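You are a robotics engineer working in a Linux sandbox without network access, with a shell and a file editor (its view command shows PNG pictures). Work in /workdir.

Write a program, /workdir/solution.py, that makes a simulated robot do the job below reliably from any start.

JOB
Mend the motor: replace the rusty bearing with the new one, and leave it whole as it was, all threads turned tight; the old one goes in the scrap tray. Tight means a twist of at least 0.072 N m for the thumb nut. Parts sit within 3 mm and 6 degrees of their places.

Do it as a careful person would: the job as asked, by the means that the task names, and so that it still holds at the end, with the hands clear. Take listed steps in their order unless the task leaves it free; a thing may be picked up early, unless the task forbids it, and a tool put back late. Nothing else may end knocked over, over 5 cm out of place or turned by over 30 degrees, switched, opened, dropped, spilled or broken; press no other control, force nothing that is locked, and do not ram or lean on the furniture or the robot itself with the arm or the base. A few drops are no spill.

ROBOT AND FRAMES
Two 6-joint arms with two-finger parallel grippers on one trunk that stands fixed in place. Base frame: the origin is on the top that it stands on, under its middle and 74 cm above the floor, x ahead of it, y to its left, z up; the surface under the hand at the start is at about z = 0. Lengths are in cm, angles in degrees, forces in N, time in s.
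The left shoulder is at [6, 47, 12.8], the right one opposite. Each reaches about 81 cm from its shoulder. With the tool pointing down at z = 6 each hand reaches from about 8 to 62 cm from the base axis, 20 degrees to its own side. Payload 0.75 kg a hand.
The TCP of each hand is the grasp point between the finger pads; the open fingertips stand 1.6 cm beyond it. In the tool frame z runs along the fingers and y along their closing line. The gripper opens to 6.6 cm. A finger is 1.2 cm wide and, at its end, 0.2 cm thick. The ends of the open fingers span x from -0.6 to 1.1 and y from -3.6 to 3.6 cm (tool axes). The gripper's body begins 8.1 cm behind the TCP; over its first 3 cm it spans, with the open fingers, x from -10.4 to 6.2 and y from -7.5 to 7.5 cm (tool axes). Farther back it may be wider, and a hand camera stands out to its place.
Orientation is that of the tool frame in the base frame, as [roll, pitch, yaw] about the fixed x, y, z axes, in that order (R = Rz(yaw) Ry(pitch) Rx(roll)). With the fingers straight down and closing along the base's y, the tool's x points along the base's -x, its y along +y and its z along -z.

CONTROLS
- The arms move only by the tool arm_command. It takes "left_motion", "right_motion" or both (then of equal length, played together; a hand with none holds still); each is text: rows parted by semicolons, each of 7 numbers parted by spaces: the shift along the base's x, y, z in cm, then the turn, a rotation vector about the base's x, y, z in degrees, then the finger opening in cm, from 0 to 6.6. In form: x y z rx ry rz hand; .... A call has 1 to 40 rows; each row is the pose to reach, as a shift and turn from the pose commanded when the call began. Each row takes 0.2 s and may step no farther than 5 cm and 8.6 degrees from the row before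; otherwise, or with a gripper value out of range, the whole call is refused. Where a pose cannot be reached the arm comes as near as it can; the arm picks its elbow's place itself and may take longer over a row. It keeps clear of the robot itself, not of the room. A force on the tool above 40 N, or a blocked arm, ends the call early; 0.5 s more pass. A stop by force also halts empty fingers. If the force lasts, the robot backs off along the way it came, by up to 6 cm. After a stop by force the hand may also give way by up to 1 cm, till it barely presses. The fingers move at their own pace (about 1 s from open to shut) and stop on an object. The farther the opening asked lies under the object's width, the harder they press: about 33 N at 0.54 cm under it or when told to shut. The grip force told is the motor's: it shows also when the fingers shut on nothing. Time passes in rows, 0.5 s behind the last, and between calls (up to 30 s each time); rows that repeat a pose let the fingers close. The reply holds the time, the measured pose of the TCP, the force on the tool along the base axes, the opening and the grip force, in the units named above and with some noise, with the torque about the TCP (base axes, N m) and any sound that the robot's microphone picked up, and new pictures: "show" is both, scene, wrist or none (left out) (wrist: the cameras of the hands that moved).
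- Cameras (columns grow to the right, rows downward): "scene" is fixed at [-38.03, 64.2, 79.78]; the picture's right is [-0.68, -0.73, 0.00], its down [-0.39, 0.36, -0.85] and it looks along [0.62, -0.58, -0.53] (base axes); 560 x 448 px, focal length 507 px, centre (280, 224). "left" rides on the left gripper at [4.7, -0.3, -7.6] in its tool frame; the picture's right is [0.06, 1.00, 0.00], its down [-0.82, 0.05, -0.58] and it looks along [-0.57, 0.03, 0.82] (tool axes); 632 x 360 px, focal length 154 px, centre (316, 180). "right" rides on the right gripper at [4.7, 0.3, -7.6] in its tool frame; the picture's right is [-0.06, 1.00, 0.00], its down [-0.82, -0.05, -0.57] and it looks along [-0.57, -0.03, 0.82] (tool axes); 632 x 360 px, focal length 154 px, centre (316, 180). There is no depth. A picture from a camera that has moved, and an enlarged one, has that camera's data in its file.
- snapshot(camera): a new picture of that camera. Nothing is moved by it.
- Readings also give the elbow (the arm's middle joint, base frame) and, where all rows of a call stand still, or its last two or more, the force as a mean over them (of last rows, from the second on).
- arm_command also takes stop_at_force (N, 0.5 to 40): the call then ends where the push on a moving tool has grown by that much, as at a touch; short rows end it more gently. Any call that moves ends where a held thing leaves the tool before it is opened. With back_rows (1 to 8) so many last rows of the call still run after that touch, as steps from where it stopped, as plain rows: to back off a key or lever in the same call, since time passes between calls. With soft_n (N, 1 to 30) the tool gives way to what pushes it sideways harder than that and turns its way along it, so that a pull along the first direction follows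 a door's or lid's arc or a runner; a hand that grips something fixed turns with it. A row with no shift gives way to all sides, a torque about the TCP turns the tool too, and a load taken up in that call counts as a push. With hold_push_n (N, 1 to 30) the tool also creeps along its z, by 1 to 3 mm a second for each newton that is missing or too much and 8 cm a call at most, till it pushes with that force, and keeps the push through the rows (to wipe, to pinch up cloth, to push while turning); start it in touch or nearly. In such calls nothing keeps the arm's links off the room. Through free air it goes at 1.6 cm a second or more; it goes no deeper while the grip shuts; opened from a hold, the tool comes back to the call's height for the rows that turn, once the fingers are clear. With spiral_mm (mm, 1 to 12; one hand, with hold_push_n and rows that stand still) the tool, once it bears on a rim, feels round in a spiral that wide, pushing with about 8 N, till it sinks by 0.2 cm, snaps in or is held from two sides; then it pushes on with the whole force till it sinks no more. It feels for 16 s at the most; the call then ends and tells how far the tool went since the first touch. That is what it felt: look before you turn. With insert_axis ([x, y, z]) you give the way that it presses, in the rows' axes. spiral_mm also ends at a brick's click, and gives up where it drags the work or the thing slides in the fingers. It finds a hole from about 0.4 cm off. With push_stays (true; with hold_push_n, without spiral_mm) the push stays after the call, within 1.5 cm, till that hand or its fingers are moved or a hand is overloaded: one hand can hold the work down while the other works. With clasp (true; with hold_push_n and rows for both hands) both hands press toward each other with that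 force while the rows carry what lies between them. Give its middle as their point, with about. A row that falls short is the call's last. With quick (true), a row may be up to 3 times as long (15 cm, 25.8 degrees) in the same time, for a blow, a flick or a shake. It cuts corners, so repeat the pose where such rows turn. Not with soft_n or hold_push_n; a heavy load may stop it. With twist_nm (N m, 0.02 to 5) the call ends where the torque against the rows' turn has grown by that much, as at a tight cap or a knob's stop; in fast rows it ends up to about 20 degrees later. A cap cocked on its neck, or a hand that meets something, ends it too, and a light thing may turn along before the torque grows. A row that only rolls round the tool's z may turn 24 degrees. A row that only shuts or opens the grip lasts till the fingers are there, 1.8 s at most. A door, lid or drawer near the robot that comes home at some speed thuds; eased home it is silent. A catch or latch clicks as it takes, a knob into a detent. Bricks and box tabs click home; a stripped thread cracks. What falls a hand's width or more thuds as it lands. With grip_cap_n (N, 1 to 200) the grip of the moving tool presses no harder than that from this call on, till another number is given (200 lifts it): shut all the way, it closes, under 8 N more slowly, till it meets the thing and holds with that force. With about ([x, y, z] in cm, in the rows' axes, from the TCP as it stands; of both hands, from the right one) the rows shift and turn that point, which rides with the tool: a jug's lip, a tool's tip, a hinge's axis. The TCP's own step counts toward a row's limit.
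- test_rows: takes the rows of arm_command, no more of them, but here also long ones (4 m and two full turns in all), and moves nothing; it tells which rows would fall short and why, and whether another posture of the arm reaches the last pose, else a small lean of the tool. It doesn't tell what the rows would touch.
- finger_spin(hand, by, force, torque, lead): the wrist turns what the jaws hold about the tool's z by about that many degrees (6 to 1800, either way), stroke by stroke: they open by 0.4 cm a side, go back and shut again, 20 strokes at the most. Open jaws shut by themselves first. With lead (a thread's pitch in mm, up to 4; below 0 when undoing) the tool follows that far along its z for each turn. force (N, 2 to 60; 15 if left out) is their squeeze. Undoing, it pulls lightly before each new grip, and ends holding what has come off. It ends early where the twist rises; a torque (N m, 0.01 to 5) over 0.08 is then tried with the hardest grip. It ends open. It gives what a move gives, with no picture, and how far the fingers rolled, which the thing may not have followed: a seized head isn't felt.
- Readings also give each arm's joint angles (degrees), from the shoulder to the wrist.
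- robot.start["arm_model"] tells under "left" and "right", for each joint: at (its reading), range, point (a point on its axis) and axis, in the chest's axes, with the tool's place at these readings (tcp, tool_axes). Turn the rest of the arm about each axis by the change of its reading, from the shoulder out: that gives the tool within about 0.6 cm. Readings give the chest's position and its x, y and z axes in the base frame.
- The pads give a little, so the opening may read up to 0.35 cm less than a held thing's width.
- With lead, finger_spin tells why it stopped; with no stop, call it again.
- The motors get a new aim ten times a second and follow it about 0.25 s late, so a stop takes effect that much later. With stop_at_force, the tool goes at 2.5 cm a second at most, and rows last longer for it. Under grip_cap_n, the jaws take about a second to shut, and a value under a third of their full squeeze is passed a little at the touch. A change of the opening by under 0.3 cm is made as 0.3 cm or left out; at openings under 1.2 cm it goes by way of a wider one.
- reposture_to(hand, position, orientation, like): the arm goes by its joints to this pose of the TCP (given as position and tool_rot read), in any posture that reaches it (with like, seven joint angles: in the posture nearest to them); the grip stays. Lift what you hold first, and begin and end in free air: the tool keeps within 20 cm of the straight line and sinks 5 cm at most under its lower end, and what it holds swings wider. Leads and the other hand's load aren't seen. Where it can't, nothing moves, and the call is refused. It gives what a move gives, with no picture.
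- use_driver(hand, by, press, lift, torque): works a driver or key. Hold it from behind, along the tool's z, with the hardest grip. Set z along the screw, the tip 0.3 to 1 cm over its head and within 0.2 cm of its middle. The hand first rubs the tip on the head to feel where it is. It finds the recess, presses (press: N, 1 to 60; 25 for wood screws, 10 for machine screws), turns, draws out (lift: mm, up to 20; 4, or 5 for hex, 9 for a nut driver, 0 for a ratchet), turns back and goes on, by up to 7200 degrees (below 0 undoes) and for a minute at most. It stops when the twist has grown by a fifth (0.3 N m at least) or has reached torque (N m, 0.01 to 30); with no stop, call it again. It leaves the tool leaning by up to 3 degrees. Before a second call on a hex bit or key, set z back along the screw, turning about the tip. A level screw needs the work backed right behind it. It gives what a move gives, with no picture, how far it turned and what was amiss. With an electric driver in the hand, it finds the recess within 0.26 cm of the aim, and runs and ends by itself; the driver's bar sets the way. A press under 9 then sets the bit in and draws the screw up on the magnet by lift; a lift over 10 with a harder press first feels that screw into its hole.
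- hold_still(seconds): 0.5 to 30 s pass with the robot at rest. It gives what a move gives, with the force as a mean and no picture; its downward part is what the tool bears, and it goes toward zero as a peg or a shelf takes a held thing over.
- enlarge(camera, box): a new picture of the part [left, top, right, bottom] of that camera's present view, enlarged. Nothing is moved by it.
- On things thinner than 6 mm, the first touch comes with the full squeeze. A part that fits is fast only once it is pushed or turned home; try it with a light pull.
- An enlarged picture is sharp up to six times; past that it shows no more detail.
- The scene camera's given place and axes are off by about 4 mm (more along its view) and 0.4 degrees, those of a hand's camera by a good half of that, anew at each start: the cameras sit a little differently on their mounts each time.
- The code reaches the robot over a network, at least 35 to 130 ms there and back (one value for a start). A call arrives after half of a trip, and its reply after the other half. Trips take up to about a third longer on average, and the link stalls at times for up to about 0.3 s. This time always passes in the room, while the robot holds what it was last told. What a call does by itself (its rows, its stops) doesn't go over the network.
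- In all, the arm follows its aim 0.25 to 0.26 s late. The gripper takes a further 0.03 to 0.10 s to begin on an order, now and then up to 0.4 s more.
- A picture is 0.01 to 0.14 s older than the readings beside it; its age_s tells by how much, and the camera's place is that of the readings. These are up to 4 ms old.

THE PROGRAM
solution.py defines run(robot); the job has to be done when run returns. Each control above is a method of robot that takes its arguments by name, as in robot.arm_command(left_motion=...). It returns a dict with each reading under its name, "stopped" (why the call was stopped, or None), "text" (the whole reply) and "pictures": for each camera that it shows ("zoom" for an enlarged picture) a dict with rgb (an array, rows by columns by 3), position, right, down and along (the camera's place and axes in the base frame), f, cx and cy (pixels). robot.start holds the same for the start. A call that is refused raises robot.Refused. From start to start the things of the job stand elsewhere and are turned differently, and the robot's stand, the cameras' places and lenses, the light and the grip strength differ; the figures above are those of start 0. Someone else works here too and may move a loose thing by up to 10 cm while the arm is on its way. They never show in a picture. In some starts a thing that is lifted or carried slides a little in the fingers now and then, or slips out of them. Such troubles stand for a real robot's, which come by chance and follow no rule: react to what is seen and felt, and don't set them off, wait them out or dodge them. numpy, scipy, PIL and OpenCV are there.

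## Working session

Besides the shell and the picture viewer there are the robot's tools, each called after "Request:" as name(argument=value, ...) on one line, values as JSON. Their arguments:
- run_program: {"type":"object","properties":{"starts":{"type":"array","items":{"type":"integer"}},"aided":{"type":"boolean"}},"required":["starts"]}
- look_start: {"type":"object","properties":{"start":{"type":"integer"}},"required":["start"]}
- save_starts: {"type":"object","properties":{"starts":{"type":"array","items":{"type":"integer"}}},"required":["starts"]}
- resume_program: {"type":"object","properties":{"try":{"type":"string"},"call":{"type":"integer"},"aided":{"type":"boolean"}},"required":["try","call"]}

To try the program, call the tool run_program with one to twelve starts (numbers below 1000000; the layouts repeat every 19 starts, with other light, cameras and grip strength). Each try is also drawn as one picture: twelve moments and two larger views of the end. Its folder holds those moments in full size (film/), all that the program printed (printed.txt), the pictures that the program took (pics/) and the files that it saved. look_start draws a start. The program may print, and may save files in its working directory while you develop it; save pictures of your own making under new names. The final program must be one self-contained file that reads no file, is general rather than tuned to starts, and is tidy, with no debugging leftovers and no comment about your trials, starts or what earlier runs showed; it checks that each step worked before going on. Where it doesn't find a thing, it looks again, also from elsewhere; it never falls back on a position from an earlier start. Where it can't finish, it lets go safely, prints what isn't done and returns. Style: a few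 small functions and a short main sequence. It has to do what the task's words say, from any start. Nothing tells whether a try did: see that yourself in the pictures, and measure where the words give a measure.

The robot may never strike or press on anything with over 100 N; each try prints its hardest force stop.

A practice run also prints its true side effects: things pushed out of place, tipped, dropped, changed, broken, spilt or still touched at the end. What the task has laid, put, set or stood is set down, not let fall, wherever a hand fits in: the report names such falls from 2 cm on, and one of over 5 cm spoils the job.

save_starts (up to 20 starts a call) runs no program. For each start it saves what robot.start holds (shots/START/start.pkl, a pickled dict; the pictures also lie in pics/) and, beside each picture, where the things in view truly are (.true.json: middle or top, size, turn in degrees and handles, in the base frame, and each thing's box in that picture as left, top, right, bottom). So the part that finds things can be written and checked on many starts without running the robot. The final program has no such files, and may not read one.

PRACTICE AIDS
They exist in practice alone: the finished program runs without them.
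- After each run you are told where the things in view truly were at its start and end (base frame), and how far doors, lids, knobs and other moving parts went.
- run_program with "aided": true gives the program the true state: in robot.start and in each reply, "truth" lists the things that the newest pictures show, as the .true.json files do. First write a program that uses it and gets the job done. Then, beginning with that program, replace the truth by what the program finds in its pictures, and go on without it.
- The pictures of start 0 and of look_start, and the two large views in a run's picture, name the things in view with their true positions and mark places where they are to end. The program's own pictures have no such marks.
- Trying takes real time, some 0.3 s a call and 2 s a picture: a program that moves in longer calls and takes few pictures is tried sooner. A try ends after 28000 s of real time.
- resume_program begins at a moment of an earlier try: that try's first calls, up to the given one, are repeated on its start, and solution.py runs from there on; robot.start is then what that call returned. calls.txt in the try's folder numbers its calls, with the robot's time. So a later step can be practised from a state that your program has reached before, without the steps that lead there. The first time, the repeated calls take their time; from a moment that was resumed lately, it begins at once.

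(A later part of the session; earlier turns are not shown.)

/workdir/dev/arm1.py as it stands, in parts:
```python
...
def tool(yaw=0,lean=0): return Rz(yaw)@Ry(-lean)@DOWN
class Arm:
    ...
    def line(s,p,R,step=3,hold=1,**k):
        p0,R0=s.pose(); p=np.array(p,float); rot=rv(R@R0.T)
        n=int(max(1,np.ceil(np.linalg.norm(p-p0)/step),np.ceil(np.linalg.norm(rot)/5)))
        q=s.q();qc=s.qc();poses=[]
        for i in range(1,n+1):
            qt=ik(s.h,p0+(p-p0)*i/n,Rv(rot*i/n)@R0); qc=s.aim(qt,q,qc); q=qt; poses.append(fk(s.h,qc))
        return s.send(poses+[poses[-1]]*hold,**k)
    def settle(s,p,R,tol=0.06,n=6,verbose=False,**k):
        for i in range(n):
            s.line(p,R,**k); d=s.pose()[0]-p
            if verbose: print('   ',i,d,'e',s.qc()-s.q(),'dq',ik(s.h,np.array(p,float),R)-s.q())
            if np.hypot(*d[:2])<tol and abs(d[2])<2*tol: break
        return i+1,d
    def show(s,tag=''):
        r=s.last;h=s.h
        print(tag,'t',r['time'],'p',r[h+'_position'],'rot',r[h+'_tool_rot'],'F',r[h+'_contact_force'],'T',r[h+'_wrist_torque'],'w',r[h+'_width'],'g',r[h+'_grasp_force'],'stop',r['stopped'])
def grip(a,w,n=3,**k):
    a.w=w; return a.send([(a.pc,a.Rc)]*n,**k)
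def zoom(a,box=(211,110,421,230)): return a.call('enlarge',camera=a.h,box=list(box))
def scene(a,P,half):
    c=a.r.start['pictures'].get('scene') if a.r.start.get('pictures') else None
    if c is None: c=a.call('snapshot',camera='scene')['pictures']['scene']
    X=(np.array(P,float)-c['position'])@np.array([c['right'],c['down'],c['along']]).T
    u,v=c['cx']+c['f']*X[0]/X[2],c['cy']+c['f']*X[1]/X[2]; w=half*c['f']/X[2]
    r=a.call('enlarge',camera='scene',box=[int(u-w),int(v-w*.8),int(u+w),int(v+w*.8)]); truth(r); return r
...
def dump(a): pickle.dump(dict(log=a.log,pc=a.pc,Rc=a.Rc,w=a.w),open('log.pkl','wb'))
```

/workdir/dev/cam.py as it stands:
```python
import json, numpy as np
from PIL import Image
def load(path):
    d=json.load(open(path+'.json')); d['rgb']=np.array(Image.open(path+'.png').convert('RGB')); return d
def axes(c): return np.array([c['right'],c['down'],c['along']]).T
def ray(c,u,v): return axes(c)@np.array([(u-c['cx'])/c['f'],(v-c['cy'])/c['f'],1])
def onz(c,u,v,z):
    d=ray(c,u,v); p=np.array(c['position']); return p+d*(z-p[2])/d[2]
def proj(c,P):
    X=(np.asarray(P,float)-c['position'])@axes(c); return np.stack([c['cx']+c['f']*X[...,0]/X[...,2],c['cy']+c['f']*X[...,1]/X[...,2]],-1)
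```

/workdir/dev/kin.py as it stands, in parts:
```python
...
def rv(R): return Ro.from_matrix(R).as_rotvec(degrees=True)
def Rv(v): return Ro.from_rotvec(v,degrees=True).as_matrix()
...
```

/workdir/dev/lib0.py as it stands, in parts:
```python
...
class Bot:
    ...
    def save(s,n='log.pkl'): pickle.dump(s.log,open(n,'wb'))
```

Request:
run_program(starts=[0], aided=true)

```text
start 0: the program ran to its end; ended at 12 s after 18 calls; force stops 0; side effects: mo cowl is still touched; picture: runs/006_start0/film.png
truly, at the start (base frame, cm): new bearing middle [9.5, -6.6, 0.8], turned -85.0 degrees; fan wheel middle [25.0, -1.0, 14.8], turned -90.0 degrees; fan cowl middle [25.0, -1.0, 14.3], turned -90.0 degrees; scrap tray top [22.8, -25.6, 0.4], turned 146.0 degrees; scrap tray middle [22.8, -25.6, 1.4], turned 146.0 degrees; leaflet middle [49.1, -6.4, 13.3], turned -87.0 degrees
truly, at the end (base frame, cm): new bearing middle [9.5, -6.6, 0.8], turned -85.0 degrees; end shield middle [25.7, -1.0, 12.1], turned -90.0 degrees; fan wheel middle [25.0, -1.0, 14.8], turned -90.0 degrees; thumb nut middle [22.3, 3.7, 12.5], turned -90.0 degrees; thumb nut middle [22.3, -5.7, 12.5], turned -90.0 degrees; fan collar middle [25.0, -1.0, 16.5], turned -90.0 degrees; fan cowl middle [24.8, -0.5, 23.2], turned -89.0 degrees; scrap tray top [22.8, -25.6, 0.4], turned 146.0 degrees; leaflet middle [49.1, -6.4, 13.3], turned -87.0 degrees; scrap tray middle [22.8, -25.6, 1.4], turned 146.0 degrees
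 t 3.7 p [25.37, -1.73, 21.99] rot [-175.1, 1.9, -177.0] F [6.1, 16.4, 6.4] T [-0.23, 0.18, 0.05] w 6.59 g 0.0 stop None
 t 4.8 p [25.48, -1.63, 19.66] rot [-175.0, 1.7, -176.8] F [6.2, 14.9, 6.6] T [-0.17, 0.07, -0.03] w 6.59 g 0.1 stop None
grip t 6.6 p [25.57, -1.92, 19.65] rot [-174.6, 1.4, -177.4] F [4.2, 9.8, 6.8] T [-0.18, 0.05, -0.12] w 2.9 g 33.3 stop None
    [('new bearing', [9.5, -6.6, 0.8], -85.0, 0), ('fan wheel', [25.0, -1.0, 14.8], -90.0, 0), ('thumb nut', [30.4, -1.0, 12.5], -90.0, 0), ('fan collar', [25.0, -1.0, 16.5], -90.0, 0), ('fan cowl', [25.0, -1.0, 14.3], -90.0, 0)]
 t 7.7 p [25.55, -1.88, 19.76] rot [-172.9, 0.8, -177.6] F [-9.5, -25.4, -9.0] T [0.89, -0.07, -0.18] w 2.94 g 32.7 stop None
    [('new bearing', [9.5, -6.6, 0.8], -85.0, 0), ('fan wheel', [25.0, -1.0, 14.8], -90.0, 0), ('thumb nut', [30.4, -1.0, 12.5], -90.0, 0), ('fan collar', [25.0, -1.0, 16.5], -90.0, 0), ('fan cowl', [25.0, -1.0, 14.3], -90.0, 0)]
 t 9.0 p [25.37, -1.51, 22.04] rot [-173.3, 1.2, -175.8] F [-4.9, -13.1, -6.8] T [-0.28, 0.11, -0.03] w 2.92 g 32.8 stop None
    [('new bearing', [9.5, -6.6, 0.8], -85.0, 0), ('fan wheel', [25.0, -1.0, 14.8], -90.0, 0), ('fan collar', [25.0, -1.0, 16.5], -90.0, 0), ('fan cowl', [24.8, -0.6, 16.5], -88.0, 0)]
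 t 10.3 p [25.59, -1.42, 25.44] rot [-174.8, 1.8, -176.7] F [0.6, 2.8, 2.2] T [0.12, -0.02, -0.02] w 2.92 g 33.4 stop None
    [('new bearing', [9.5, -6.6, 0.8], -85.0, 0), ('end shield', [25.7, -1.0, 12.1], -90.0, 0), ('fan wheel', [25.0, -1.0, 14.8], -90.0, 0), ('thumb nut', [22.3, 3.7, 12.5], -90.0, 0), ('fan cowl', [25.2, -0.5, 19.9], -89.0, 0)]
 t 11.5 p [25.15, -1.9, 28.57] rot [-178.7, 4.1, -177.0] F [2.3, 5.4, -0.8] T [-0.06, -0.01, 0.02] w 2.92 g 33.0 stop None
    [('new bearing', [9.5, -6.6, 0.8], -85.0, 0), ('end shield', [25.7, -1.0, 12.1], -90.0, 0), ('fan wheel', [25.0, -1.0, 14.8], -90.0, 0), ('thumb nut', [22.3, 3.7, 12.5], -90.0, 0), ('thumb nut', [22.3, -5.7, 12.5], -90.0, 0), ('fan cowl', [24.8, -0.5, 23.2], -89.0, 5)]
```

```bash
cd /workdir; cat > dev/mont.py <<'E'
import sys,glob
from PIL import Image, ImageDraw
def mont(files,out,cols=3,w=632):
    ims=[Image.open(f).convert('RGB') for f in files]
    ims=[i.resize((w,round(i.height*w/i.width))) if i.width!=w else i for i in ims]
    rows=[ims[i:i+cols] for i in range(0,len(ims),cols)]
    H=[max(i.height for i in r) for r in rows]
    M=Image.new('RGB',(w*min(cols,len(ims)),sum(H))); y=0;k=0
    for r,h in zip(rows,H):
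        for x,i in enumerate(r):
            M.paste(i,(x*w,y)); ImageDraw.Draw(M).text((x*w+3,y+2),files[k].split('/')[-1],fill=(255,255,0)); k+=1
        y+=h
    M.save(out)
if __name__=='__main__':
    mont(sys.argv[3:],'/tmp/m.png',int(sys.argv[1]),int(sys.argv[2]))
E
ls runs/006_start0/pics/*.png; python3 dev/mont.py 3 632 $(ls runs/006_start0/pics/0*zoom.png | head -9)
```

```text
runs/006_start0/pics/000_left.png
runs/006_start0/pics/000_right.png
runs/006_start0/pics/000_scene.png
runs/006_start0/pics/004_zoom.png
runs/006_start0/pics/005_zoom.png
runs/006_start0/pics/007_zoom.png
runs/006_start0/pics/010_zoom.png
runs/006_start0/pics/011_zoom.png
runs/006_start0/pics/013_zoom.png
runs/006_start0/pics/015_zoom.png
runs/006_start0/pics/017_zoom.png
runs/006_start0/pics/019_zoom.png
```

View /tmp/m.png

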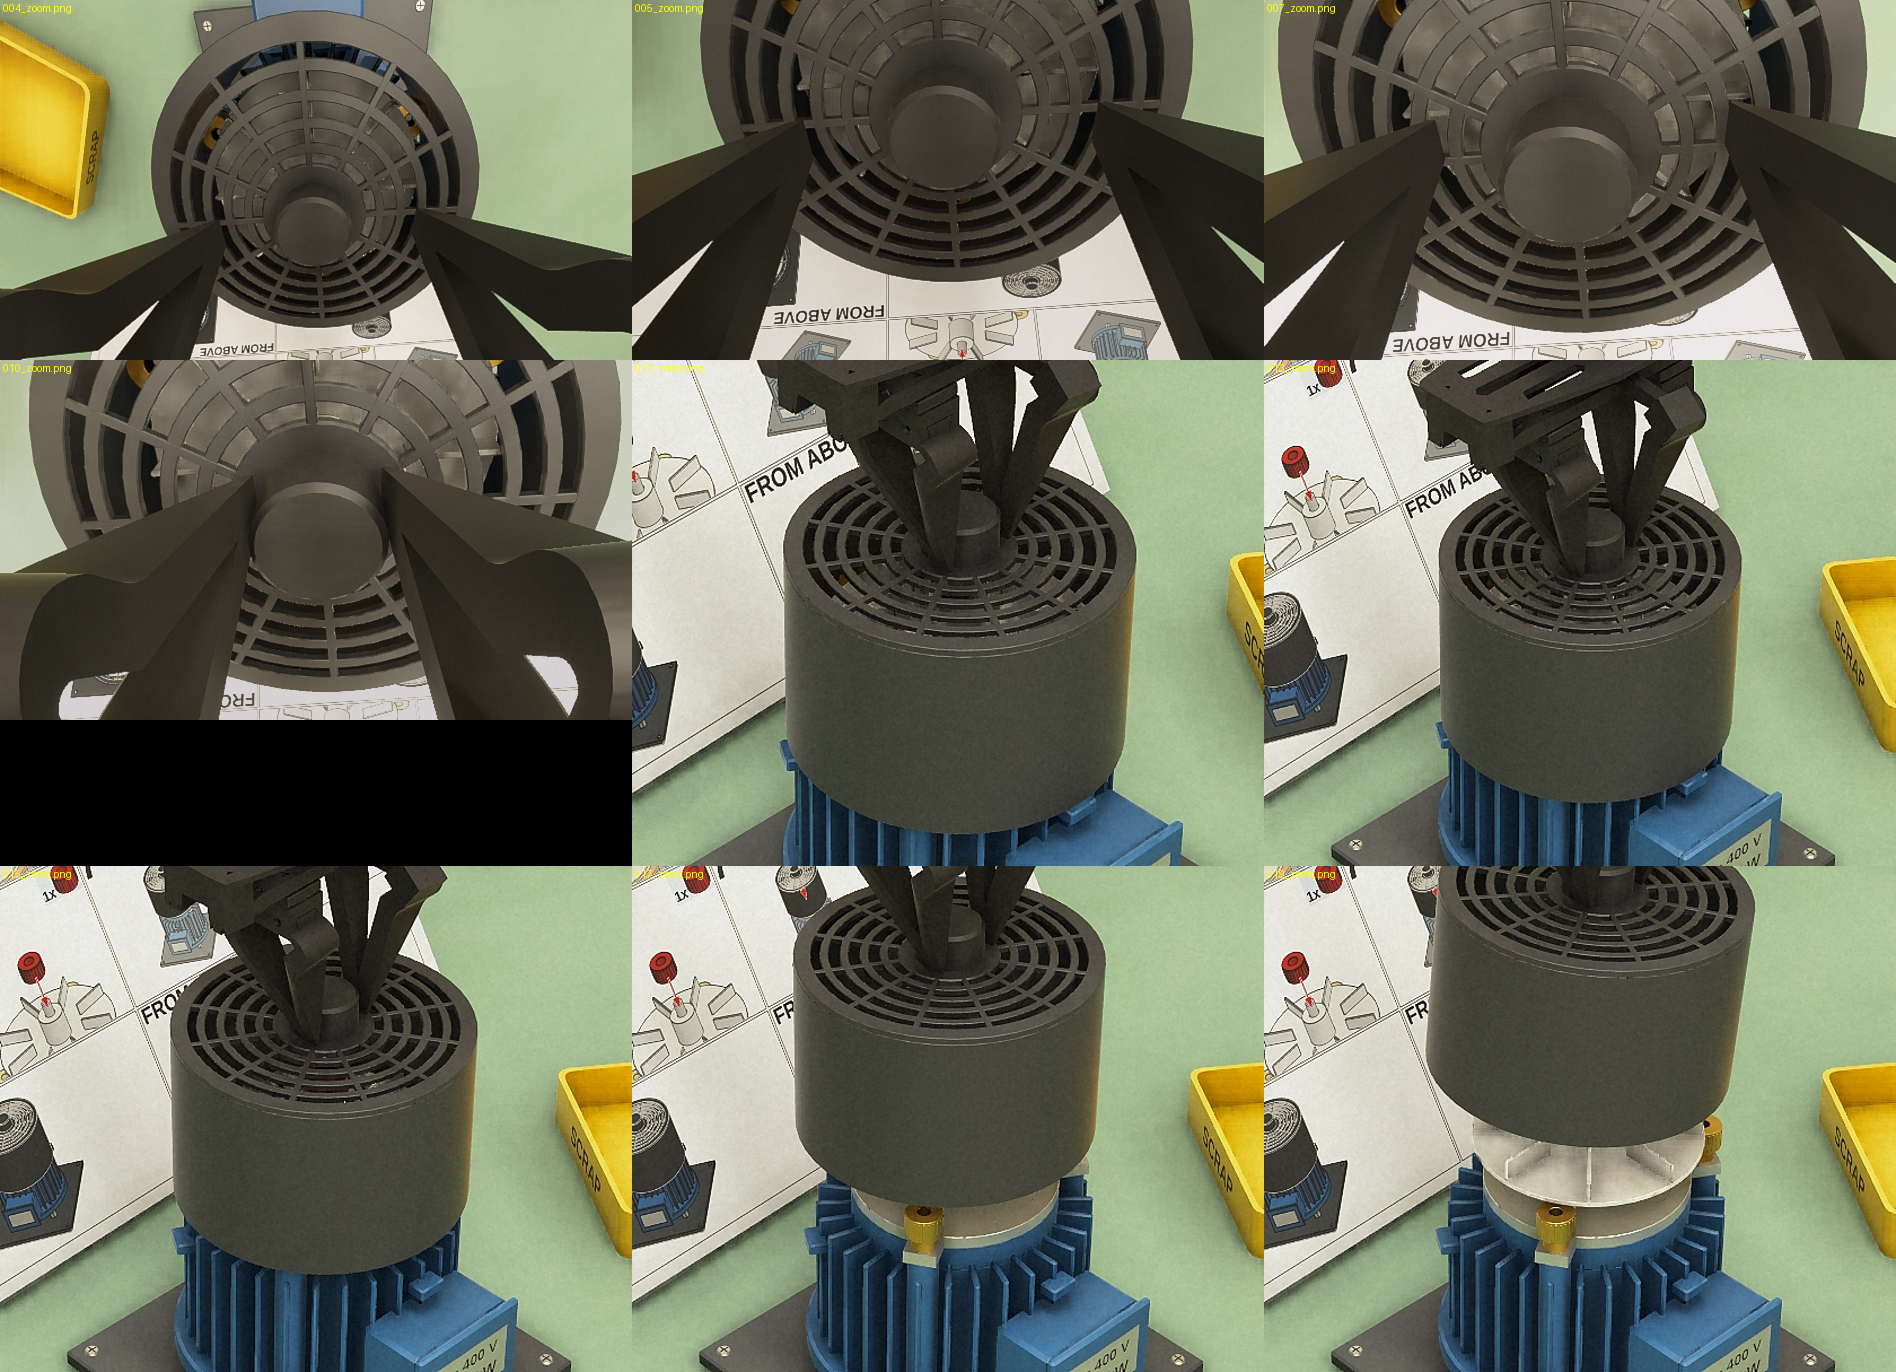

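```bash
cd /workdir; cat >> dev/arm1.py <<'E'
def resume(robot,run,h='right'):
    d=pickle.load(open(f'/workdir/runs/{run}/log.pkl','rb')); a=Arm(robot,h,d['log']); a.pc,a.Rc,a.w=d['pc'],d['Rc'],d['w']
    a.last=[r for n,k,r in a.log if 'right_position' in r][-1]; print('calls so far',len(a.log)); return a
np.set_printoptions(precision=2,suppress=True,linewidth=200)
E
cat > solution.py <<'E'
import sys,os,time
sys.path.insert(0,'/workdir/dev')
from arm1 import *
def run(robot):
    a=resume(robot,'006_start0')
    dR=Rv([5.2,1.8,-3.1]); dp=np.array([-.45,.66,0]); R=dR.T@tool(0)
    a.line([24,-4,30],Rv([4,-2,0])@R); a.show(); scene(a,[25,-1,18],14)
    a.line([25,-25,29],R); a.show()
    a.line([34,-42,20],R); a.show()
    a.line([34,-42,12],R); a.show(); scene(a,[34,-42,5],12)
    a.line([34,-42,9.8],R); a.show(); scene(a,[34,-42,5],12)
    grip(a,6.6); a.line([34,-42,20],R); scene(a,[34,-42,5],12)
    a.line([25,-20,27],R)
    scene(a,[25,-1,13],9); scene(a,[25,-1,15],5)
    a.settle(np.array([25,-1,24])-dp,R,n=2); a.show(); zoom(a,(211,60,421,180))
    a.settle(np.array([25,-1,20])-dp,R,n=2); a.show(); zoom(a,(211,80,421,200));zoom(a,(263,110,368,170))
    dump(a)
E
```

```text
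(no output)
```

Request:
resume_program(try="006_start0", call=18, aided=true)

```text
start 0: the program ran to its end; ended at 30 s after 26 calls; force stops 0; side effects: none; picture: runs/007_start0/film.png
truly, at the start (base frame, cm): new bearing middle [9.5, -6.6, 0.8], turned -85.0 degrees; fan wheel middle [25.0, -1.0, 14.8], turned -90.0 degrees; fan cowl middle [25.0, -1.0, 14.3], turned -90.0 degrees; scrap tray top [22.8, -25.6, 0.4], turned 146.0 degrees; scrap tray middle [22.8, -25.6, 1.4], turned 146.0 degrees; leaflet middle [49.1, -6.4, 13.3], turned -87.0 degrees
truly, at the end (base frame, cm): new bearing middle [9.5, -6.6, 0.8], turned -85.0 degrees; end shield middle [25.7, -1.0, 12.1], turned -90.0 degrees; fan wheel middle [25.0, -1.0, 14.8], turned -90.0 degrees; thumb nut middle [30.4, -1.0, 12.5], turned -90.0 degrees; thumb nut middle [22.3, 3.7, 12.5], turned -90.0 degrees; thumb nut middle [22.3, -5.7, 12.5], turned -90.0 degrees; fan collar middle [25.0, -1.0, 16.5], turned -90.0 degrees; fan cowl middle [34.6, -40.1, 5.1], turned -91.0 degrees; scrap tray top [22.8, -25.6, 0.4], turned 146.0 degrees; leaflet middle [49.1, -6.4, 13.3], turned -87.0 degrees; scrap tray middle [22.8, -25.6, 1.4], turned 146.0 degrees
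 [22.3, -5.7, 12.5], -90.0, 0), ('fan cowl', [23.3, -2.8, 23.4], -89.0, 3)]
 t 15.0 p [24.92, -25.05, 29.37] rot [-175.6, 2.1, -176.8] F [3.7, 6.2, 3.5] T [-0.04, 0.11, 0.01] w 2.9 g 33.1 stop None
 t 17.4 p [34.01, -42.24, 19.85] rot [-174.5, 1.6, -176.6] F [-1.1, 0.3, 2.9] T [-0.13, 0.23, -0.04] w 2.9 g 33.2 stop None
 t 18.7 p [33.95, -42.11, 11.77] rot [-174.7, 1.5, -176.6] F [0.5, -1.1, 2.8] T [-0.04, 0.27, -0.03] w 2.9 g 32.7 stop None
    [('new bearing', [9.5, -6.6, 0.8], -85.0, 0), ('end shield', [25.7, -1.0, 12.1], -90.0, 0), ('fan wheel', [25.0, -1.0, 14.8], -90.0, 0), ('thumb nut', [22.3, 3.7, 12.5], -90.0, 0), ('thumb nut', [22.3, -5.7, 12.5], -90.0, 0), ('fan collar', [25.0, -1.0, 16.5], -90.0, 0), ('fan cowl', [34.3, -41.7, 6.5], -90.0, 2)]
 t 19.8 p [34.2, -42.03, 10.25] rot [-174.8, 2.5, -176.7] F [-2.2, -0.1, 24.3] T [0.2, 0.3, 0.0] w 2.9 g 32.8 stop None
    [('new bearing', [9.5, -6.6, 0.8], -85.0, 0), ('end shield', [25.7, -1.0, 12.1], -90.0, 0), ('fan wheel', [25.0, -1.0, 14.8], -90.0, 0), ('thumb nut', [22.3, 3.7, 12.5], -90.0, 0), ('thumb nut', [22.3, -5.7, 12.5], -90.0, 0), ('fan collar', [25.0, -1.0, 16.5], -90.0, 0), ('fan cowl', [34.5, -41.6, 5.1], -91.0, 0)]
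    [('new bearing', [9.5, -6.6, 0.8], -85.0, 0), ('end shield', [25.7, -1.0, 12.1], -90.0, 0), ('fan wheel', [25.0, -1.0, 14.8], -90.0, 0), ('thumb nut', [22.3, 3.7, 12.5], -90.0, 0), ('thumb nut', [22.3, -5.7, 12.5], -90.0, 0), ('fan collar', [25.0, -1.0, 16.5], -90.0, 0), ('fan cowl', [34.6, -40.1, 5.1], -91.0, 0)]
    [('new bearing', [9.5, -6.6, 0.8], -85.0, 0), ('end shield', [25.7, -1.0, 12.1], -90.0, 0), ('fan wheel', [25.0, -1.0, 14.8], -90.0, 0), ('thumb nut', [30.4, -1.0, 12.5], -90.0, 0), ('thumb nut', [22.3, 3.7, 12.5], -90.0, 0), ('thumb nut', [22.3, -5.7, 12.5], -90.0, 0), ('fan collar', [25.0, -1.0, 16.5], -90.0, 0), ('fan cowl', [34.6, -40.1, 5.1], -91.0, 0)]
    [('new bearing', [9.5, -6.6, 0.8], -85.0, 0), ('end shield', [25.7, -1.0, 12.1], -90.0, 0), ('fan wheel', [25.0, -1.0, 14.8], -90.0, 0), ('thumb nut', [30.4, -1.0, 12.5], -90.0, 0), ('thumb nut', [22.3, 3.7, 12.5], -90.0, 0), ('thumb nut', [22.3, -5.7, 12.5], -90.0, 0), ('fan collar', [25.0, -1.0, 16.5], -90.0, 0), ('fan cowl', [34.6, -40.1, 5.1], -91.0, 0)]
 t 29.1 p [25.51, -1.5, 23.69] rot [-174.4, 1.9, -177.1] F [2.3, 5.8, -0.7] T [-0.02, 0.11, 0.03] w 6.59 g 0.1 stop None
 t 30.3 p [25.46, -1.62, 20.09] rot [-174.6, 1.6, -176.9] F [6.1, 14.7, 4.9] T [-0.24, 0.01, -0.01] w 6.59 g 0.1 stop None
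```

```bash
cd /workdir; ls runs/007_start0/pics/*.png; tail -3 runs/007_start0/calls.txt; python3 dev/mont.py 3 632 $(ls runs/007_start0/pics/0*zoom.png | tail -6); python3 -c "
import pickle
L=pickle.load(open('runs/007_start0/log.pkl','rb'))['log']
for t in L[-1][2]['truth']: print(t)"
```

```text
runs/007_start0/pics/020_zoom.png
runs/007_start0/pics/023_scene.png
runs/007_start0/pics/024_zoom.png
runs/007_start0/pics/029_scene.png
runs/007_start0/pics/030_zoom.png
runs/007_start0/pics/032_scene.png
runs/007_start0/pics/033_zoom.png
runs/007_start0/pics/036_scene.png
runs/007_start0/pics/037_zoom.png
runs/007_start0/pics/039_scene.png
runs/007_start0/pics/040_zoom.png
runs/007_start0/pics/041_scene.png
runs/007_start0/pics/042_zoom.png
runs/007_start0/pics/045_zoom.png
runs/007_start0/pics/047_zoom.png
runs/007_start0/pics/048_zoom.png
42 30.3 s arm_command
43 30.4 s enlarge
44 30.4 s enlarge
{'name': 'new bearing', 'centre': [9.5, -6.6, 0.8], 'size': [3.2, 3.2, 1.6], 'yaw': -85.0, 'tilt': 0, 'foot_top_z': [0.0, 1.6]}
{'name': 'end shield', 'centre': [25.7, -1.0, 12.1], 'size': [11.3, 10.8, 2.9], 'yaw': -90.0, 'tilt': 0, 'foot_top_z': [10.6, 13.5]}
{'name': 'fan wheel', 'centre': [25.0, -1.0, 14.8], 'size': [10.4, 10.4, 2.2], 'yaw': -90.0, 'tilt': 0, 'foot_top_z': [13.7, 15.9]}
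{'name': 'thumb nut', 'centre': [22.3, 3.7, 12.5], 'size': [1.7, 1.7, 1.8], 'yaw': -90.0, 'tilt': 0, 'foot_top_z': [11.6, 13.4]}
{'name': 'thumb nut', 'centre': [22.3, -5.7, 12.5], 'size': [1.7, 1.7, 1.8], 'yaw': -90.0, 'tilt': 0, 'foot_top_z': [11.6, 13.4]}
{'name': 'fan collar', 'centre': [25.0, -1.0, 16.5], 'size': [2.0, 2.0, 1.2], 'yaw': -90.0, 'tilt': 0, 'foot_top_z': [15.9, 17.1]}
{'name': 'fan cowl', 'centre': [34.6, -40.1, 5.1], 'size': [13.3, 13.3, 10.1], 'yaw': -91.0, 'tilt': 0, 'foot_top_z': [0.0, 10.1]}
{'name': 'scrap tray', 'top': [22.8, -25.6, 0.4], 'size': [11.8, 8.8], 'yaw': 146.0}
{'name': 'leaflet', 'centre': [49.1, -6.4, 13.3], 'size': [42.0, 19.3, 26.5], 'yaw': -87.0, 'tilt': 0, 'foot_top_z': [0.0, 26.5]}
{'name': 'scrap tray', 'centre': [22.8, -25.6, 1.4], 'size': [13.0, 10.0, 2.8], 'yaw': 146.0, 'tilt': 0, 'foot_top_z': [0.0, 2.8]}
```

View /tmp/m.png

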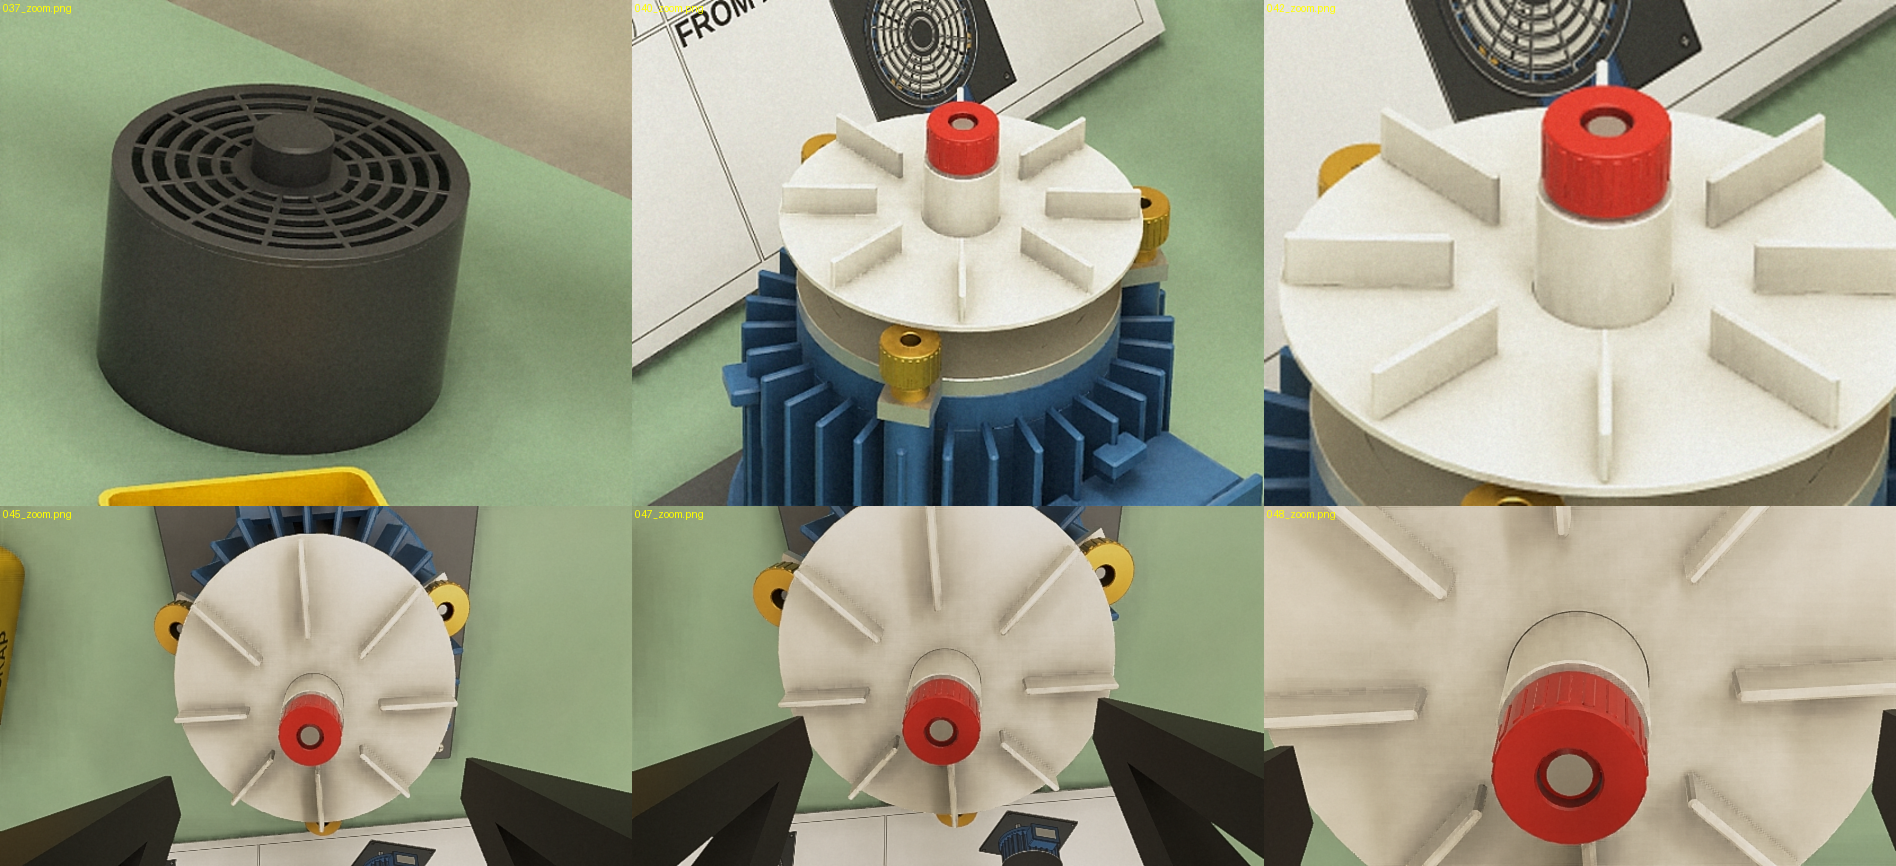

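```bash
cd /workdir; cat > dev/fit0.py <<'E'
import numpy as np, cv2
from kin import *
from cam import *
def circle(c,r,n=60,a0=0,a1=360):
    a=np.radians(a0+(a1-a0)*(np.arange(n)+.5)/n)
    P=np.array(c,float)+r*np.stack([np.cos(a),np.sin(a),0*a],1); T=np.stack([-np.sin(a),np.cos(a),0*a],1)
    return P,T
def seg(a,b,n=20):
    a=np.array(a,float);b=np.array(b,float); t=(np.arange(n)[:,None]+.5)/n
    return a+(b-a)*t,np.tile((b-a)/np.linalg.norm(b-a),(n,1))
def cat(L): return np.vstack([l[0] for l in L]),np.vstack([l[1] for l in L])
def pr(c,A,o,P):
    X=(P-o)@A; return np.stack([c['cx']+c['f']*X[:,0]/X[:,2],c['cy']+c['f']*X[:,1]/X[:,2]],-1)
def search(img,uv,nrm,w):
    s=np.arange(-w-1,w+1.01,.5); tan=nrm[:,::-1]*[-1,1]
    prof=0
    for k in (-1,0,1):
        g=(uv[:,None]+nrm[:,None]*s[None,:,None]+k*tan[:,None]).astype(np.float32)-.5
        prof=prof+cv2.remap(img,g[...,0],g[...,1],cv2.INTER_LINEAR,borderMode=cv2.BORDER_REPLICATE)/3
    G=np.linalg.norm(prof[:,2:]-prof[:,:-2],axis=2); s=s[1:-1]
    pk=(G[:,1:-1]>=G[:,:-2])&(G[:,1:-1]>G[:,2:]); sc=np.sqrt(G[:,1:-1])*pk*np.exp(-.5*(s[1:-1]/(.7*w))**2)
    i=sc.argmax(1)+1; r=np.arange(len(i)); a,b,c=G[r,i-1],G[r,i],G[r,i+1]
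    d=s[i]+.5*.5*(a-c)/np.minimum(a-2*b+c,-1e-6)
    inside=(uv[:,0]>2)&(uv[:,1]>2)&(uv[:,0]<img.shape[1]-2)&(uv[:,1]<img.shape[0]-2)
    return d,np.where((sc.max(1)>0)&inside,b,0)
def fit(c,A,o,model,widths=(14,10,7,5,4,3,3),sig=(3,.05),piv=None):
    img=cv2.GaussianBlur(c['rgb'].astype(np.float32),(0,0),.7); P,T=model; piv=P.mean(0) if piv is None else piv
    x=np.zeros(6)
    def pose(x): R=Rv(x[3:]); return R@A,piv+R@(o-piv)+x[:3]
    for w in widths:
        uv=pr(c,*pose(x),P); t=pr(c,*pose(x),P+1e-3*T)-uv; t/=np.linalg.norm(t,axis=1)[:,None]; n=t[:,::-1]*[1,-1]
        d,g=search(img,uv,n,w)
        J=np.stack([((pr(c,*pose(x+1e-4*e),P)-uv)*n).sum(1)/1e-4 for e in np.eye(6)],1)
        dx=np.zeros(6); L=np.diag([1/sig[0]**2]*3+[1/(57*sig[1])**2]*3)
        for k in range(8):
            r=d-J@dx; wt=np.clip(g/15,0,1)/(1+(r/max(.5,w/5))**2)**2
            dx=np.linalg.solve(J.T@(J*wt[:,None])+L,J.T@(wt*d)-L@x)
        x=x+dx
    r=d-J@dx
    return (*pose(x),float(np.mean((abs(r)<1)&(g>6))))
def draw(c,A,o,model,out,k=2):
    im=cv2.resize(c['rgb'],None,fx=k,fy=k,interpolation=cv2.INTER_CUBIC)
    for u,v in pr(c,A,o,model[0])*k:
        if abs(u)<1e4 and abs(v)<1e4: cv2.circle(im,(int(u),int(v)),1,(0,255,255),-1)
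    Image.fromarray(im).save(out)
CAM={'right':np.array([4.7,.3,-7.6]),'left':np.array([4.7,-.3,-7.6])}
def guess(c,dR,dp,tcp):
    return dR@axes(c),tcp+dp+dR@(np.array(c['position'])-tcp)
def corr(c,A,o,tcp):
    dR=A@axes(c).T; return dR,o-dR@(np.array(c['position'])-tcp)-tcp
np.set_printoptions(precision=2,suppress=True,linewidth=200)
E
cat > /tmp/a.py <<'E'
import sys; sys.path.insert(0,'/workdir/dev')
from fit0 import *
M=np.array([25,-1,0.])
nuts=[M+[5.4*np.cos(a),5.4*np.sin(a),13.4] for a in np.radians([0,120,240])]
for zd in (13.7,13.8,13.9,14.0):
  model=cat([circle(M+[0,0,zd],5.2,120),circle(M+[0,0,17.1],1.0,30,-100,100),circle(nuts[1],.85,20,20,200),circle(nuts[2],.85,20,160,340)])
  for n,tcp in (('045',[25.51,-1.5,23.69]),('047',[25.46,-1.62,20.09])):
    c=load(f'runs/007_start0/pics/{n}_zoom'); tcp=np.array(tcp)
    A,o=guess(c,Rv([5.2,1.8,-3.1]),np.array([-.45,.66,0]),tcp)
    A,o,q=fit(c,A,o,model); dR,dp=corr(c,A,o,tcp); print(zd,n,rv(dR),dp,q)
    if zd==13.9: draw(c,A,o,model,f'/tmp/d{n}.png')
E
python3 /tmp/a.py; python3 dev/mont.py 1 1264 /tmp/d047.png
```

```text
13.7 045 [ 3.68  0.92 -2.6 ] [-0.91  0.98  0.18] 0.8789473684210526
13.7 047 [ 7.51  4.33 -5.03] [-0.29  0.34  0.11] 0.3473684210526316
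13.8 045 [ 3.61  0.4  -2.79] [-1.    1.    0.24] 0.9
13.8 047 [ 7.04  4.86 -5.35] [-0.31  0.46  0.39] 0.3473684210526316
13.9 045 [ 3.54 -0.12 -3.1 ] [-1.09  1.02  0.31] 0.868421052631579
13.9 047 [ 7.53  3.36 -5.29] [-0.48  0.34  0.34] 0.37894736842105264
14.0 045 [ 3.5  -0.68 -3.35] [-1.19  1.03  0.37] 0.9210526315789473
14.0 047 [ 7.69  2.71 -5.3 ] [-0.56  0.33  0.39] 0.3894736842105263
```

View /tmp/m.png

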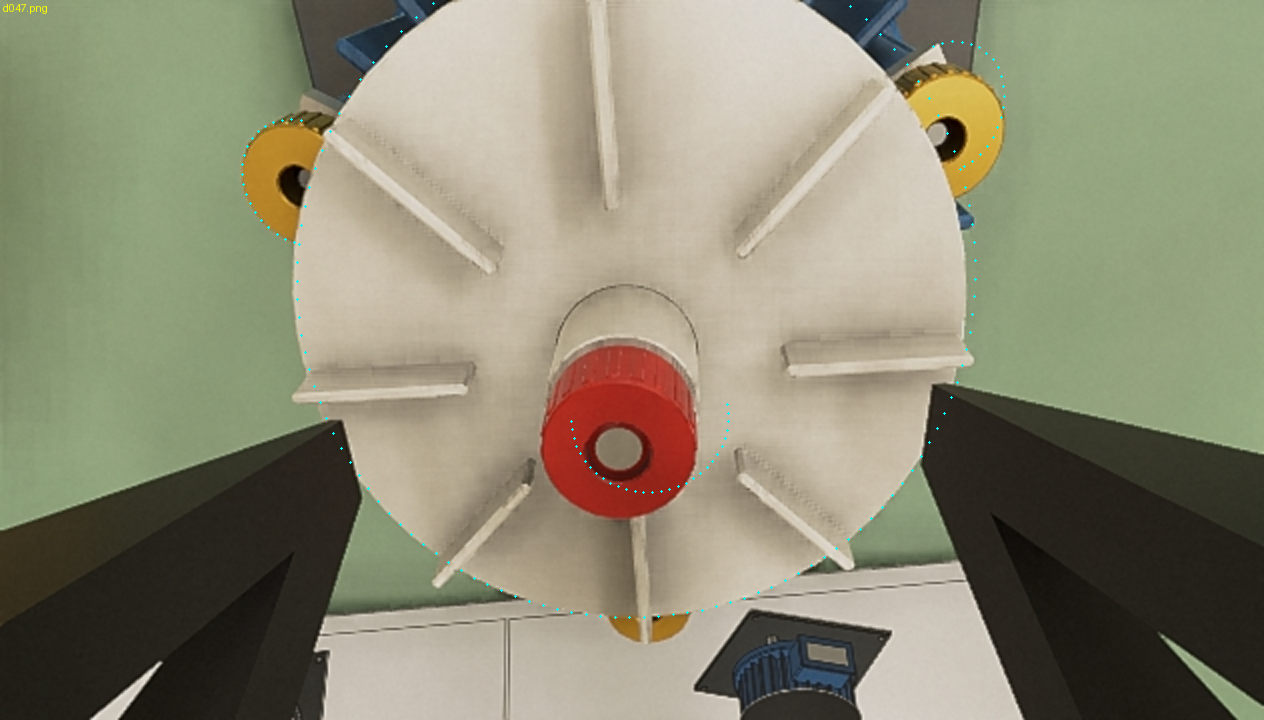

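```bash
cd /workdir; cat > solution.py <<'E'
import sys,os,time
sys.path.insert(0,'/workdir/dev')
from arm1 import *
def run(robot):
    log=[]
    for h in ('left','right'):
        a=Arm(robot,h,log)
        a.line(np.array([22,30*(1 if h=='left' else -1),14.]),tool(0),step=4)
        zoom(a,(250,118,386,195)); zoom(a,(158,90,474,270))
        grip(a,2.5,n=1); zoom(a,(264,118,369,178))
    scene(a,[t for t in robot.start['truth'] if t['name']=='fan cowl'][0]['centre'][:2]+[10],13)
    dump(a)
E
```

```text
(no output)
```

Request:
run_program(starts=[2,14,18,6,12,16], aided=true)

```text
start 2: the program ran to its end; ended at 8 s after 11 calls; force stops 0; side effects: none; picture: runs/008_start2/film.png
truly, at the start (base frame, cm): new bearing middle [4.1, -19.2, 0.8], turned 98.0 degrees; fan wheel middle [25.0, 4.0, 14.8], turned -90.0 degrees; thumb nut middle [22.3, 8.7, 12.5], turned -90.0 degrees; fan cowl middle [25.0, 4.0, 14.3], turned -90.0 degrees; scrap tray top [31.2, -19.5, 0.4], turned 88.0 degrees; scrap tray middle [31.2, -19.5, 1.4], turned 88.0 degrees; leaflet middle [50.7, 0.4, 13.3], turned -96.0 degrees
truly, at the end (base frame, cm): new bearing middle [4.1, -19.2, 0.8], turned 98.0 degrees; fan wheel middle [25.0, 4.0, 14.8], turned -90.0 degrees; thumb nut middle [22.3, 8.7, 12.5], turned -90.0 degrees; fan cowl middle [25.0, 4.0, 14.3], turned -90.0 degrees; scrap tray top [31.2, -19.5, 0.4], turned 88.0 degrees; scrap tray middle [31.2, -19.5, 1.4], turned 88.0 degrees; leaflet middle [50.7, 0.4, 13.3], turned -96.0 degrees
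    [('new bearing', [4.1, -19.2, 0.8], 98.0, 0), ('fan wheel', [25.0, 4.0, 14.8], -90.0, 0), ('thumb nut', [22.3, 8.7, 12.5], -90.0, 0), ('fan cowl', [25.0, 4.0, 14.3], -90.0, 0)]

start 14: the program ran to its end; ended at 8 s after 11 calls; force stops 0; side effects: none; picture: runs/008_start14/film.png
truly, at the start (base frame, cm): new bearing middle [31.7, -12.0, 0.8], turned 36.0 degrees; fan wheel middle [30.0, 4.0, 14.8], turned -90.0 degrees; thumb nut middle [35.4, 4.0, 12.5], turned -90.0 degrees; thumb nut middle [27.3, -0.7, 12.5], turned -90.0 degrees; fan cowl middle [30.0, 4.0, 14.3], turned -90.0 degrees; scrap tray top [21.3, -20.6, 0.4], turned -82.0 degrees; scrap tray middle [21.3, -20.6, 1.4], turned -82.0 degrees; leaflet middle [53.8, 7.3, 13.3], turned -89.0 degrees
truly, at the end (base frame, cm): new bearing middle [31.7, -12.0, 0.8], turned 36.0 degrees; fan wheel middle [30.0, 4.0, 14.8], turned -90.0 degrees; thumb nut middle [27.3, -0.7, 12.5], turned -90.0 degrees; fan cowl middle [30.0, 4.0, 14.3], turned -90.0 degrees; scrap tray top [21.3, -20.6, 0.4], turned -82.0 degrees; scrap tray middle [21.3, -20.6, 1.4], turned -82.0 degrees; leaflet middle [53.8, 7.3, 13.3], turned -89.0 degrees
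    [('new bearing', [31.7, -12.0, 0.8], 36.0, 0), ('fan wheel', [30.0, 4.0, 14.8], -90.0, 0), ('thumb nut', [35.4, 4.0, 12.5], -90.0, 0), ('thumb nut', [27.3, -0.7, 12.5], -90.0, 0), ('fan cowl', [30.0, 4.0, 14.3], -90.0, 0)]

start 18: the program ran to its end; ended at 7 s after 11 calls; force stops 0; side effects: none; picture: runs/008_start18/film.png
truly, at the start (base frame, cm): new bearing middle [22.5, 16.2, 0.8], turned 100.0 degrees; fan wheel middle [30.0, 4.0, 14.8], turned -90.0 degrees; fan cowl middle [30.0, 4.0, 14.3], turned -90.0 degrees; scrap tray top [28.7, -33.4, 0.4], turned -79.0 degrees; scrap tray middle [28.7, -33.4, 1.4], turned -79.0 degrees; leaflet middle [54.8, 7.8, 13.3], turned -94.0 degrees
truly, at the end (base frame, cm): new bearing middle [22.5, 16.2, 0.8], turned 100.0 degrees; fan wheel middle [30.0, 4.0, 14.8], turned -90.0 degrees; fan cowl middle [30.0, 4.0, 14.3], turned -90.0 degrees; scrap tray top [28.7, -33.4, 0.4], turned -79.0 degrees; scrap tray middle [28.7, -33.4, 1.4], turned -79.0 degrees; leaflet middle [54.8, 7.8, 13.3], turned -94.0 degrees
    [('new bearing', [22.5, 16.2, 0.8], 100.0, 0), ('fan wheel', [30.0, 4.0, 14.8], -90.0, 0), ('fan cowl', [30.0, 4.0, 14.3], -90.0, 0)]

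start 6: the program ran to its end; ended at 7 s after 11 calls; force stops 0; side effects: none; picture: runs/008_start6/film.png
truly, at the start (base frame, cm): new bearing middle [44.2, -11.0, 0.8], turned -172.0 degrees; fan wheel middle [35.0, -1.0, 14.8], turned -90.0 degrees; fan cowl middle [35.0, -1.0, 14.3], turned -90.0 degrees; scrap tray top [33.0, -25.4, 0.4], turned 60.0 degrees; scrap tray middle [33.0, -25.4, 1.4], turned 60.0 degrees; leaflet middle [61.5, 0.2, 13.3], turned -89.0 degrees
truly, at the end (base frame, cm): new bearing middle [44.2, -11.0, 0.8], turned -172.0 degrees; fan wheel middle [35.0, -1.0, 14.8], turned -90.0 degrees; thumb nut middle [40.4, -1.0, 12.5], turned -90.0 degrees; thumb nut middle [32.3, -5.7, 12.5], turned -90.0 degrees; fan cowl middle [35.0, -1.0, 14.3], turned -90.0 degrees; scrap tray top [33.0, -25.4, 0.4], turned 60.0 degrees; scrap tray middle [33.0, -25.4, 1.4], turned 60.0 degrees
    [('new bearing', [44.2, -11.0, 0.8], -172.0, 0), ('fan wheel', [35.0, -1.0, 14.8], -90.0, 0), ('thumb nut', [40.4, -1.0, 12.5], -90.0, 0), ('thumb nut', [32.3, -5.7, 12.5], -90.0, 0), ('fan cowl', [35.0, -1.0, 14.3], -90.0, 0)]

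start 12: the program ran to its end; ended at 7 s after 11 calls; force stops 0; side effects: none; picture: runs/008_start12/film.png
truly, at the start (base frame, cm): new bearing middle [39.6, -17.8, 0.8], turned 56.0 degrees; fan wheel middle [35.0, -1.0, 14.8], turned -90.0 degrees; fan cowl middle [35.0, -1.0, 14.3], turned -90.0 degrees; scrap tray top [15.9, -10.9, 0.4], turned 104.0 degrees; scrap tray middle [15.9, -10.9, 1.4], turned 104.0 degrees; leaflet middle [58.5, 3.2, 13.3], turned -88.0 degrees
truly, at the end (base frame, cm): new bearing middle [39.6, -17.8, 0.8], turned 56.0 degrees; fan wheel middle [35.0, -1.0, 14.8], turned -90.0 degrees; thumb nut middle [40.4, -1.0, 12.5], turned -90.0 degrees; thumb nut middle [32.3, -5.7, 12.5], turned -90.0 degrees; fan cowl middle [35.0, -1.0, 14.3], turned -90.0 degrees; scrap tray top [15.9, -10.9, 0.4], turned 104.0 degrees; scrap tray middle [15.9, -10.9, 1.4], turned 104.0 degrees
    [('new bearing', [39.6, -17.8, 0.8], 56.0, 0), ('fan wheel', [35.0, -1.0, 14.8], -90.0, 0), ('thumb nut', [40.4, -1.0, 12.5], -90.0, 0), ('thumb nut', [32.3, -5.7, 12.5], -90.0, 0), ('fan cowl', [35.0, -1.0, 14.3], -90.0, 0)]

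start 16: the program ran to its end; ended at 8 s after 11 calls; force stops 0; side effects: none; picture: runs/008_start16/film.png
truly, at the start (base frame, cm): new bearing middle [36.1, -9.1, 0.8], turned -20.0 degrees; fan wheel middle [30.0, 4.0, 14.8], turned -90.0 degrees; thumb nut middle [27.3, -0.7, 12.5], turned -90.0 degrees; fan cowl middle [30.0, 4.0, 14.3], turned -90.0 degrees; scrap tray top [15.0, -10.0, 0.4], turned 16.0 degrees; scrap tray middle [15.0, -10.0, 1.4], turned 16.0 degrees; leaflet middle [52.2, 6.7, 13.3], turned -92.0 degrees
truly, at the end (base frame, cm): new bearing middle [36.1, -9.1, 0.8], turned -20.0 degrees; end shield middle [30.7, 4.0, 12.1], turned -90.0 degrees; fan wheel middle [30.0, 4.0, 14.8], turned -90.0 degrees; thumb nut middle [35.4, 4.0, 12.5], turned -90.0 degrees; thumb nut middle [27.3, -0.7, 12.5], turned -90.0 degrees; fan cowl middle [30.0, 4.0, 14.3], turned -90.0 degrees; scrap tray top [15.0, -10.0, 0.4], turned 16.0 degrees; scrap tray middle [15.0, -10.0, 1.4], turned 16.0 degrees; leaflet middle [52.2, 6.7, 13.3], turned -92.0 degrees
    [('new bearing', [36.1, -9.1, 0.8], -20.0, 0), ('end shield', [30.7, 4.0, 12.1], -90.0, 0), ('fan wheel', [30.0, 4.0, 14.8], -90.0, 0), ('thumb nut', [35.4, 4.0, 12.5], -90.0, 0), ('thumb nut', [27.3, -0.7, 12.5], -90.0, 0), ('fan cowl', [30.0, 4.0, 14.3], -90.0, 0)]
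```

```bash
cd /workdir; ls runs/008_start2/pics/*.png | tr '\n' ' '; python3 dev/mont.py 3 632 $(ls runs/008_start2/pics/0*zoom.png | head -6) runs/008_start{2,14,18}/pics/012_zoom.png
```

```text
runs/008_start2/pics/000_left.png runs/008_start2/pics/000_right.png runs/008_start2/pics/000_scene.png runs/008_start2/pics/002_zoom.png runs/008_start2/pics/003_zoom.png runs/008_start2/pics/005_zoom.png runs/008_start2/pics/008_zoom.png runs/008_start2/pics/009_zoom.png runs/008_start2/pics/011_zoom.png runs/008_start2/pics/012_zoom.png 
```

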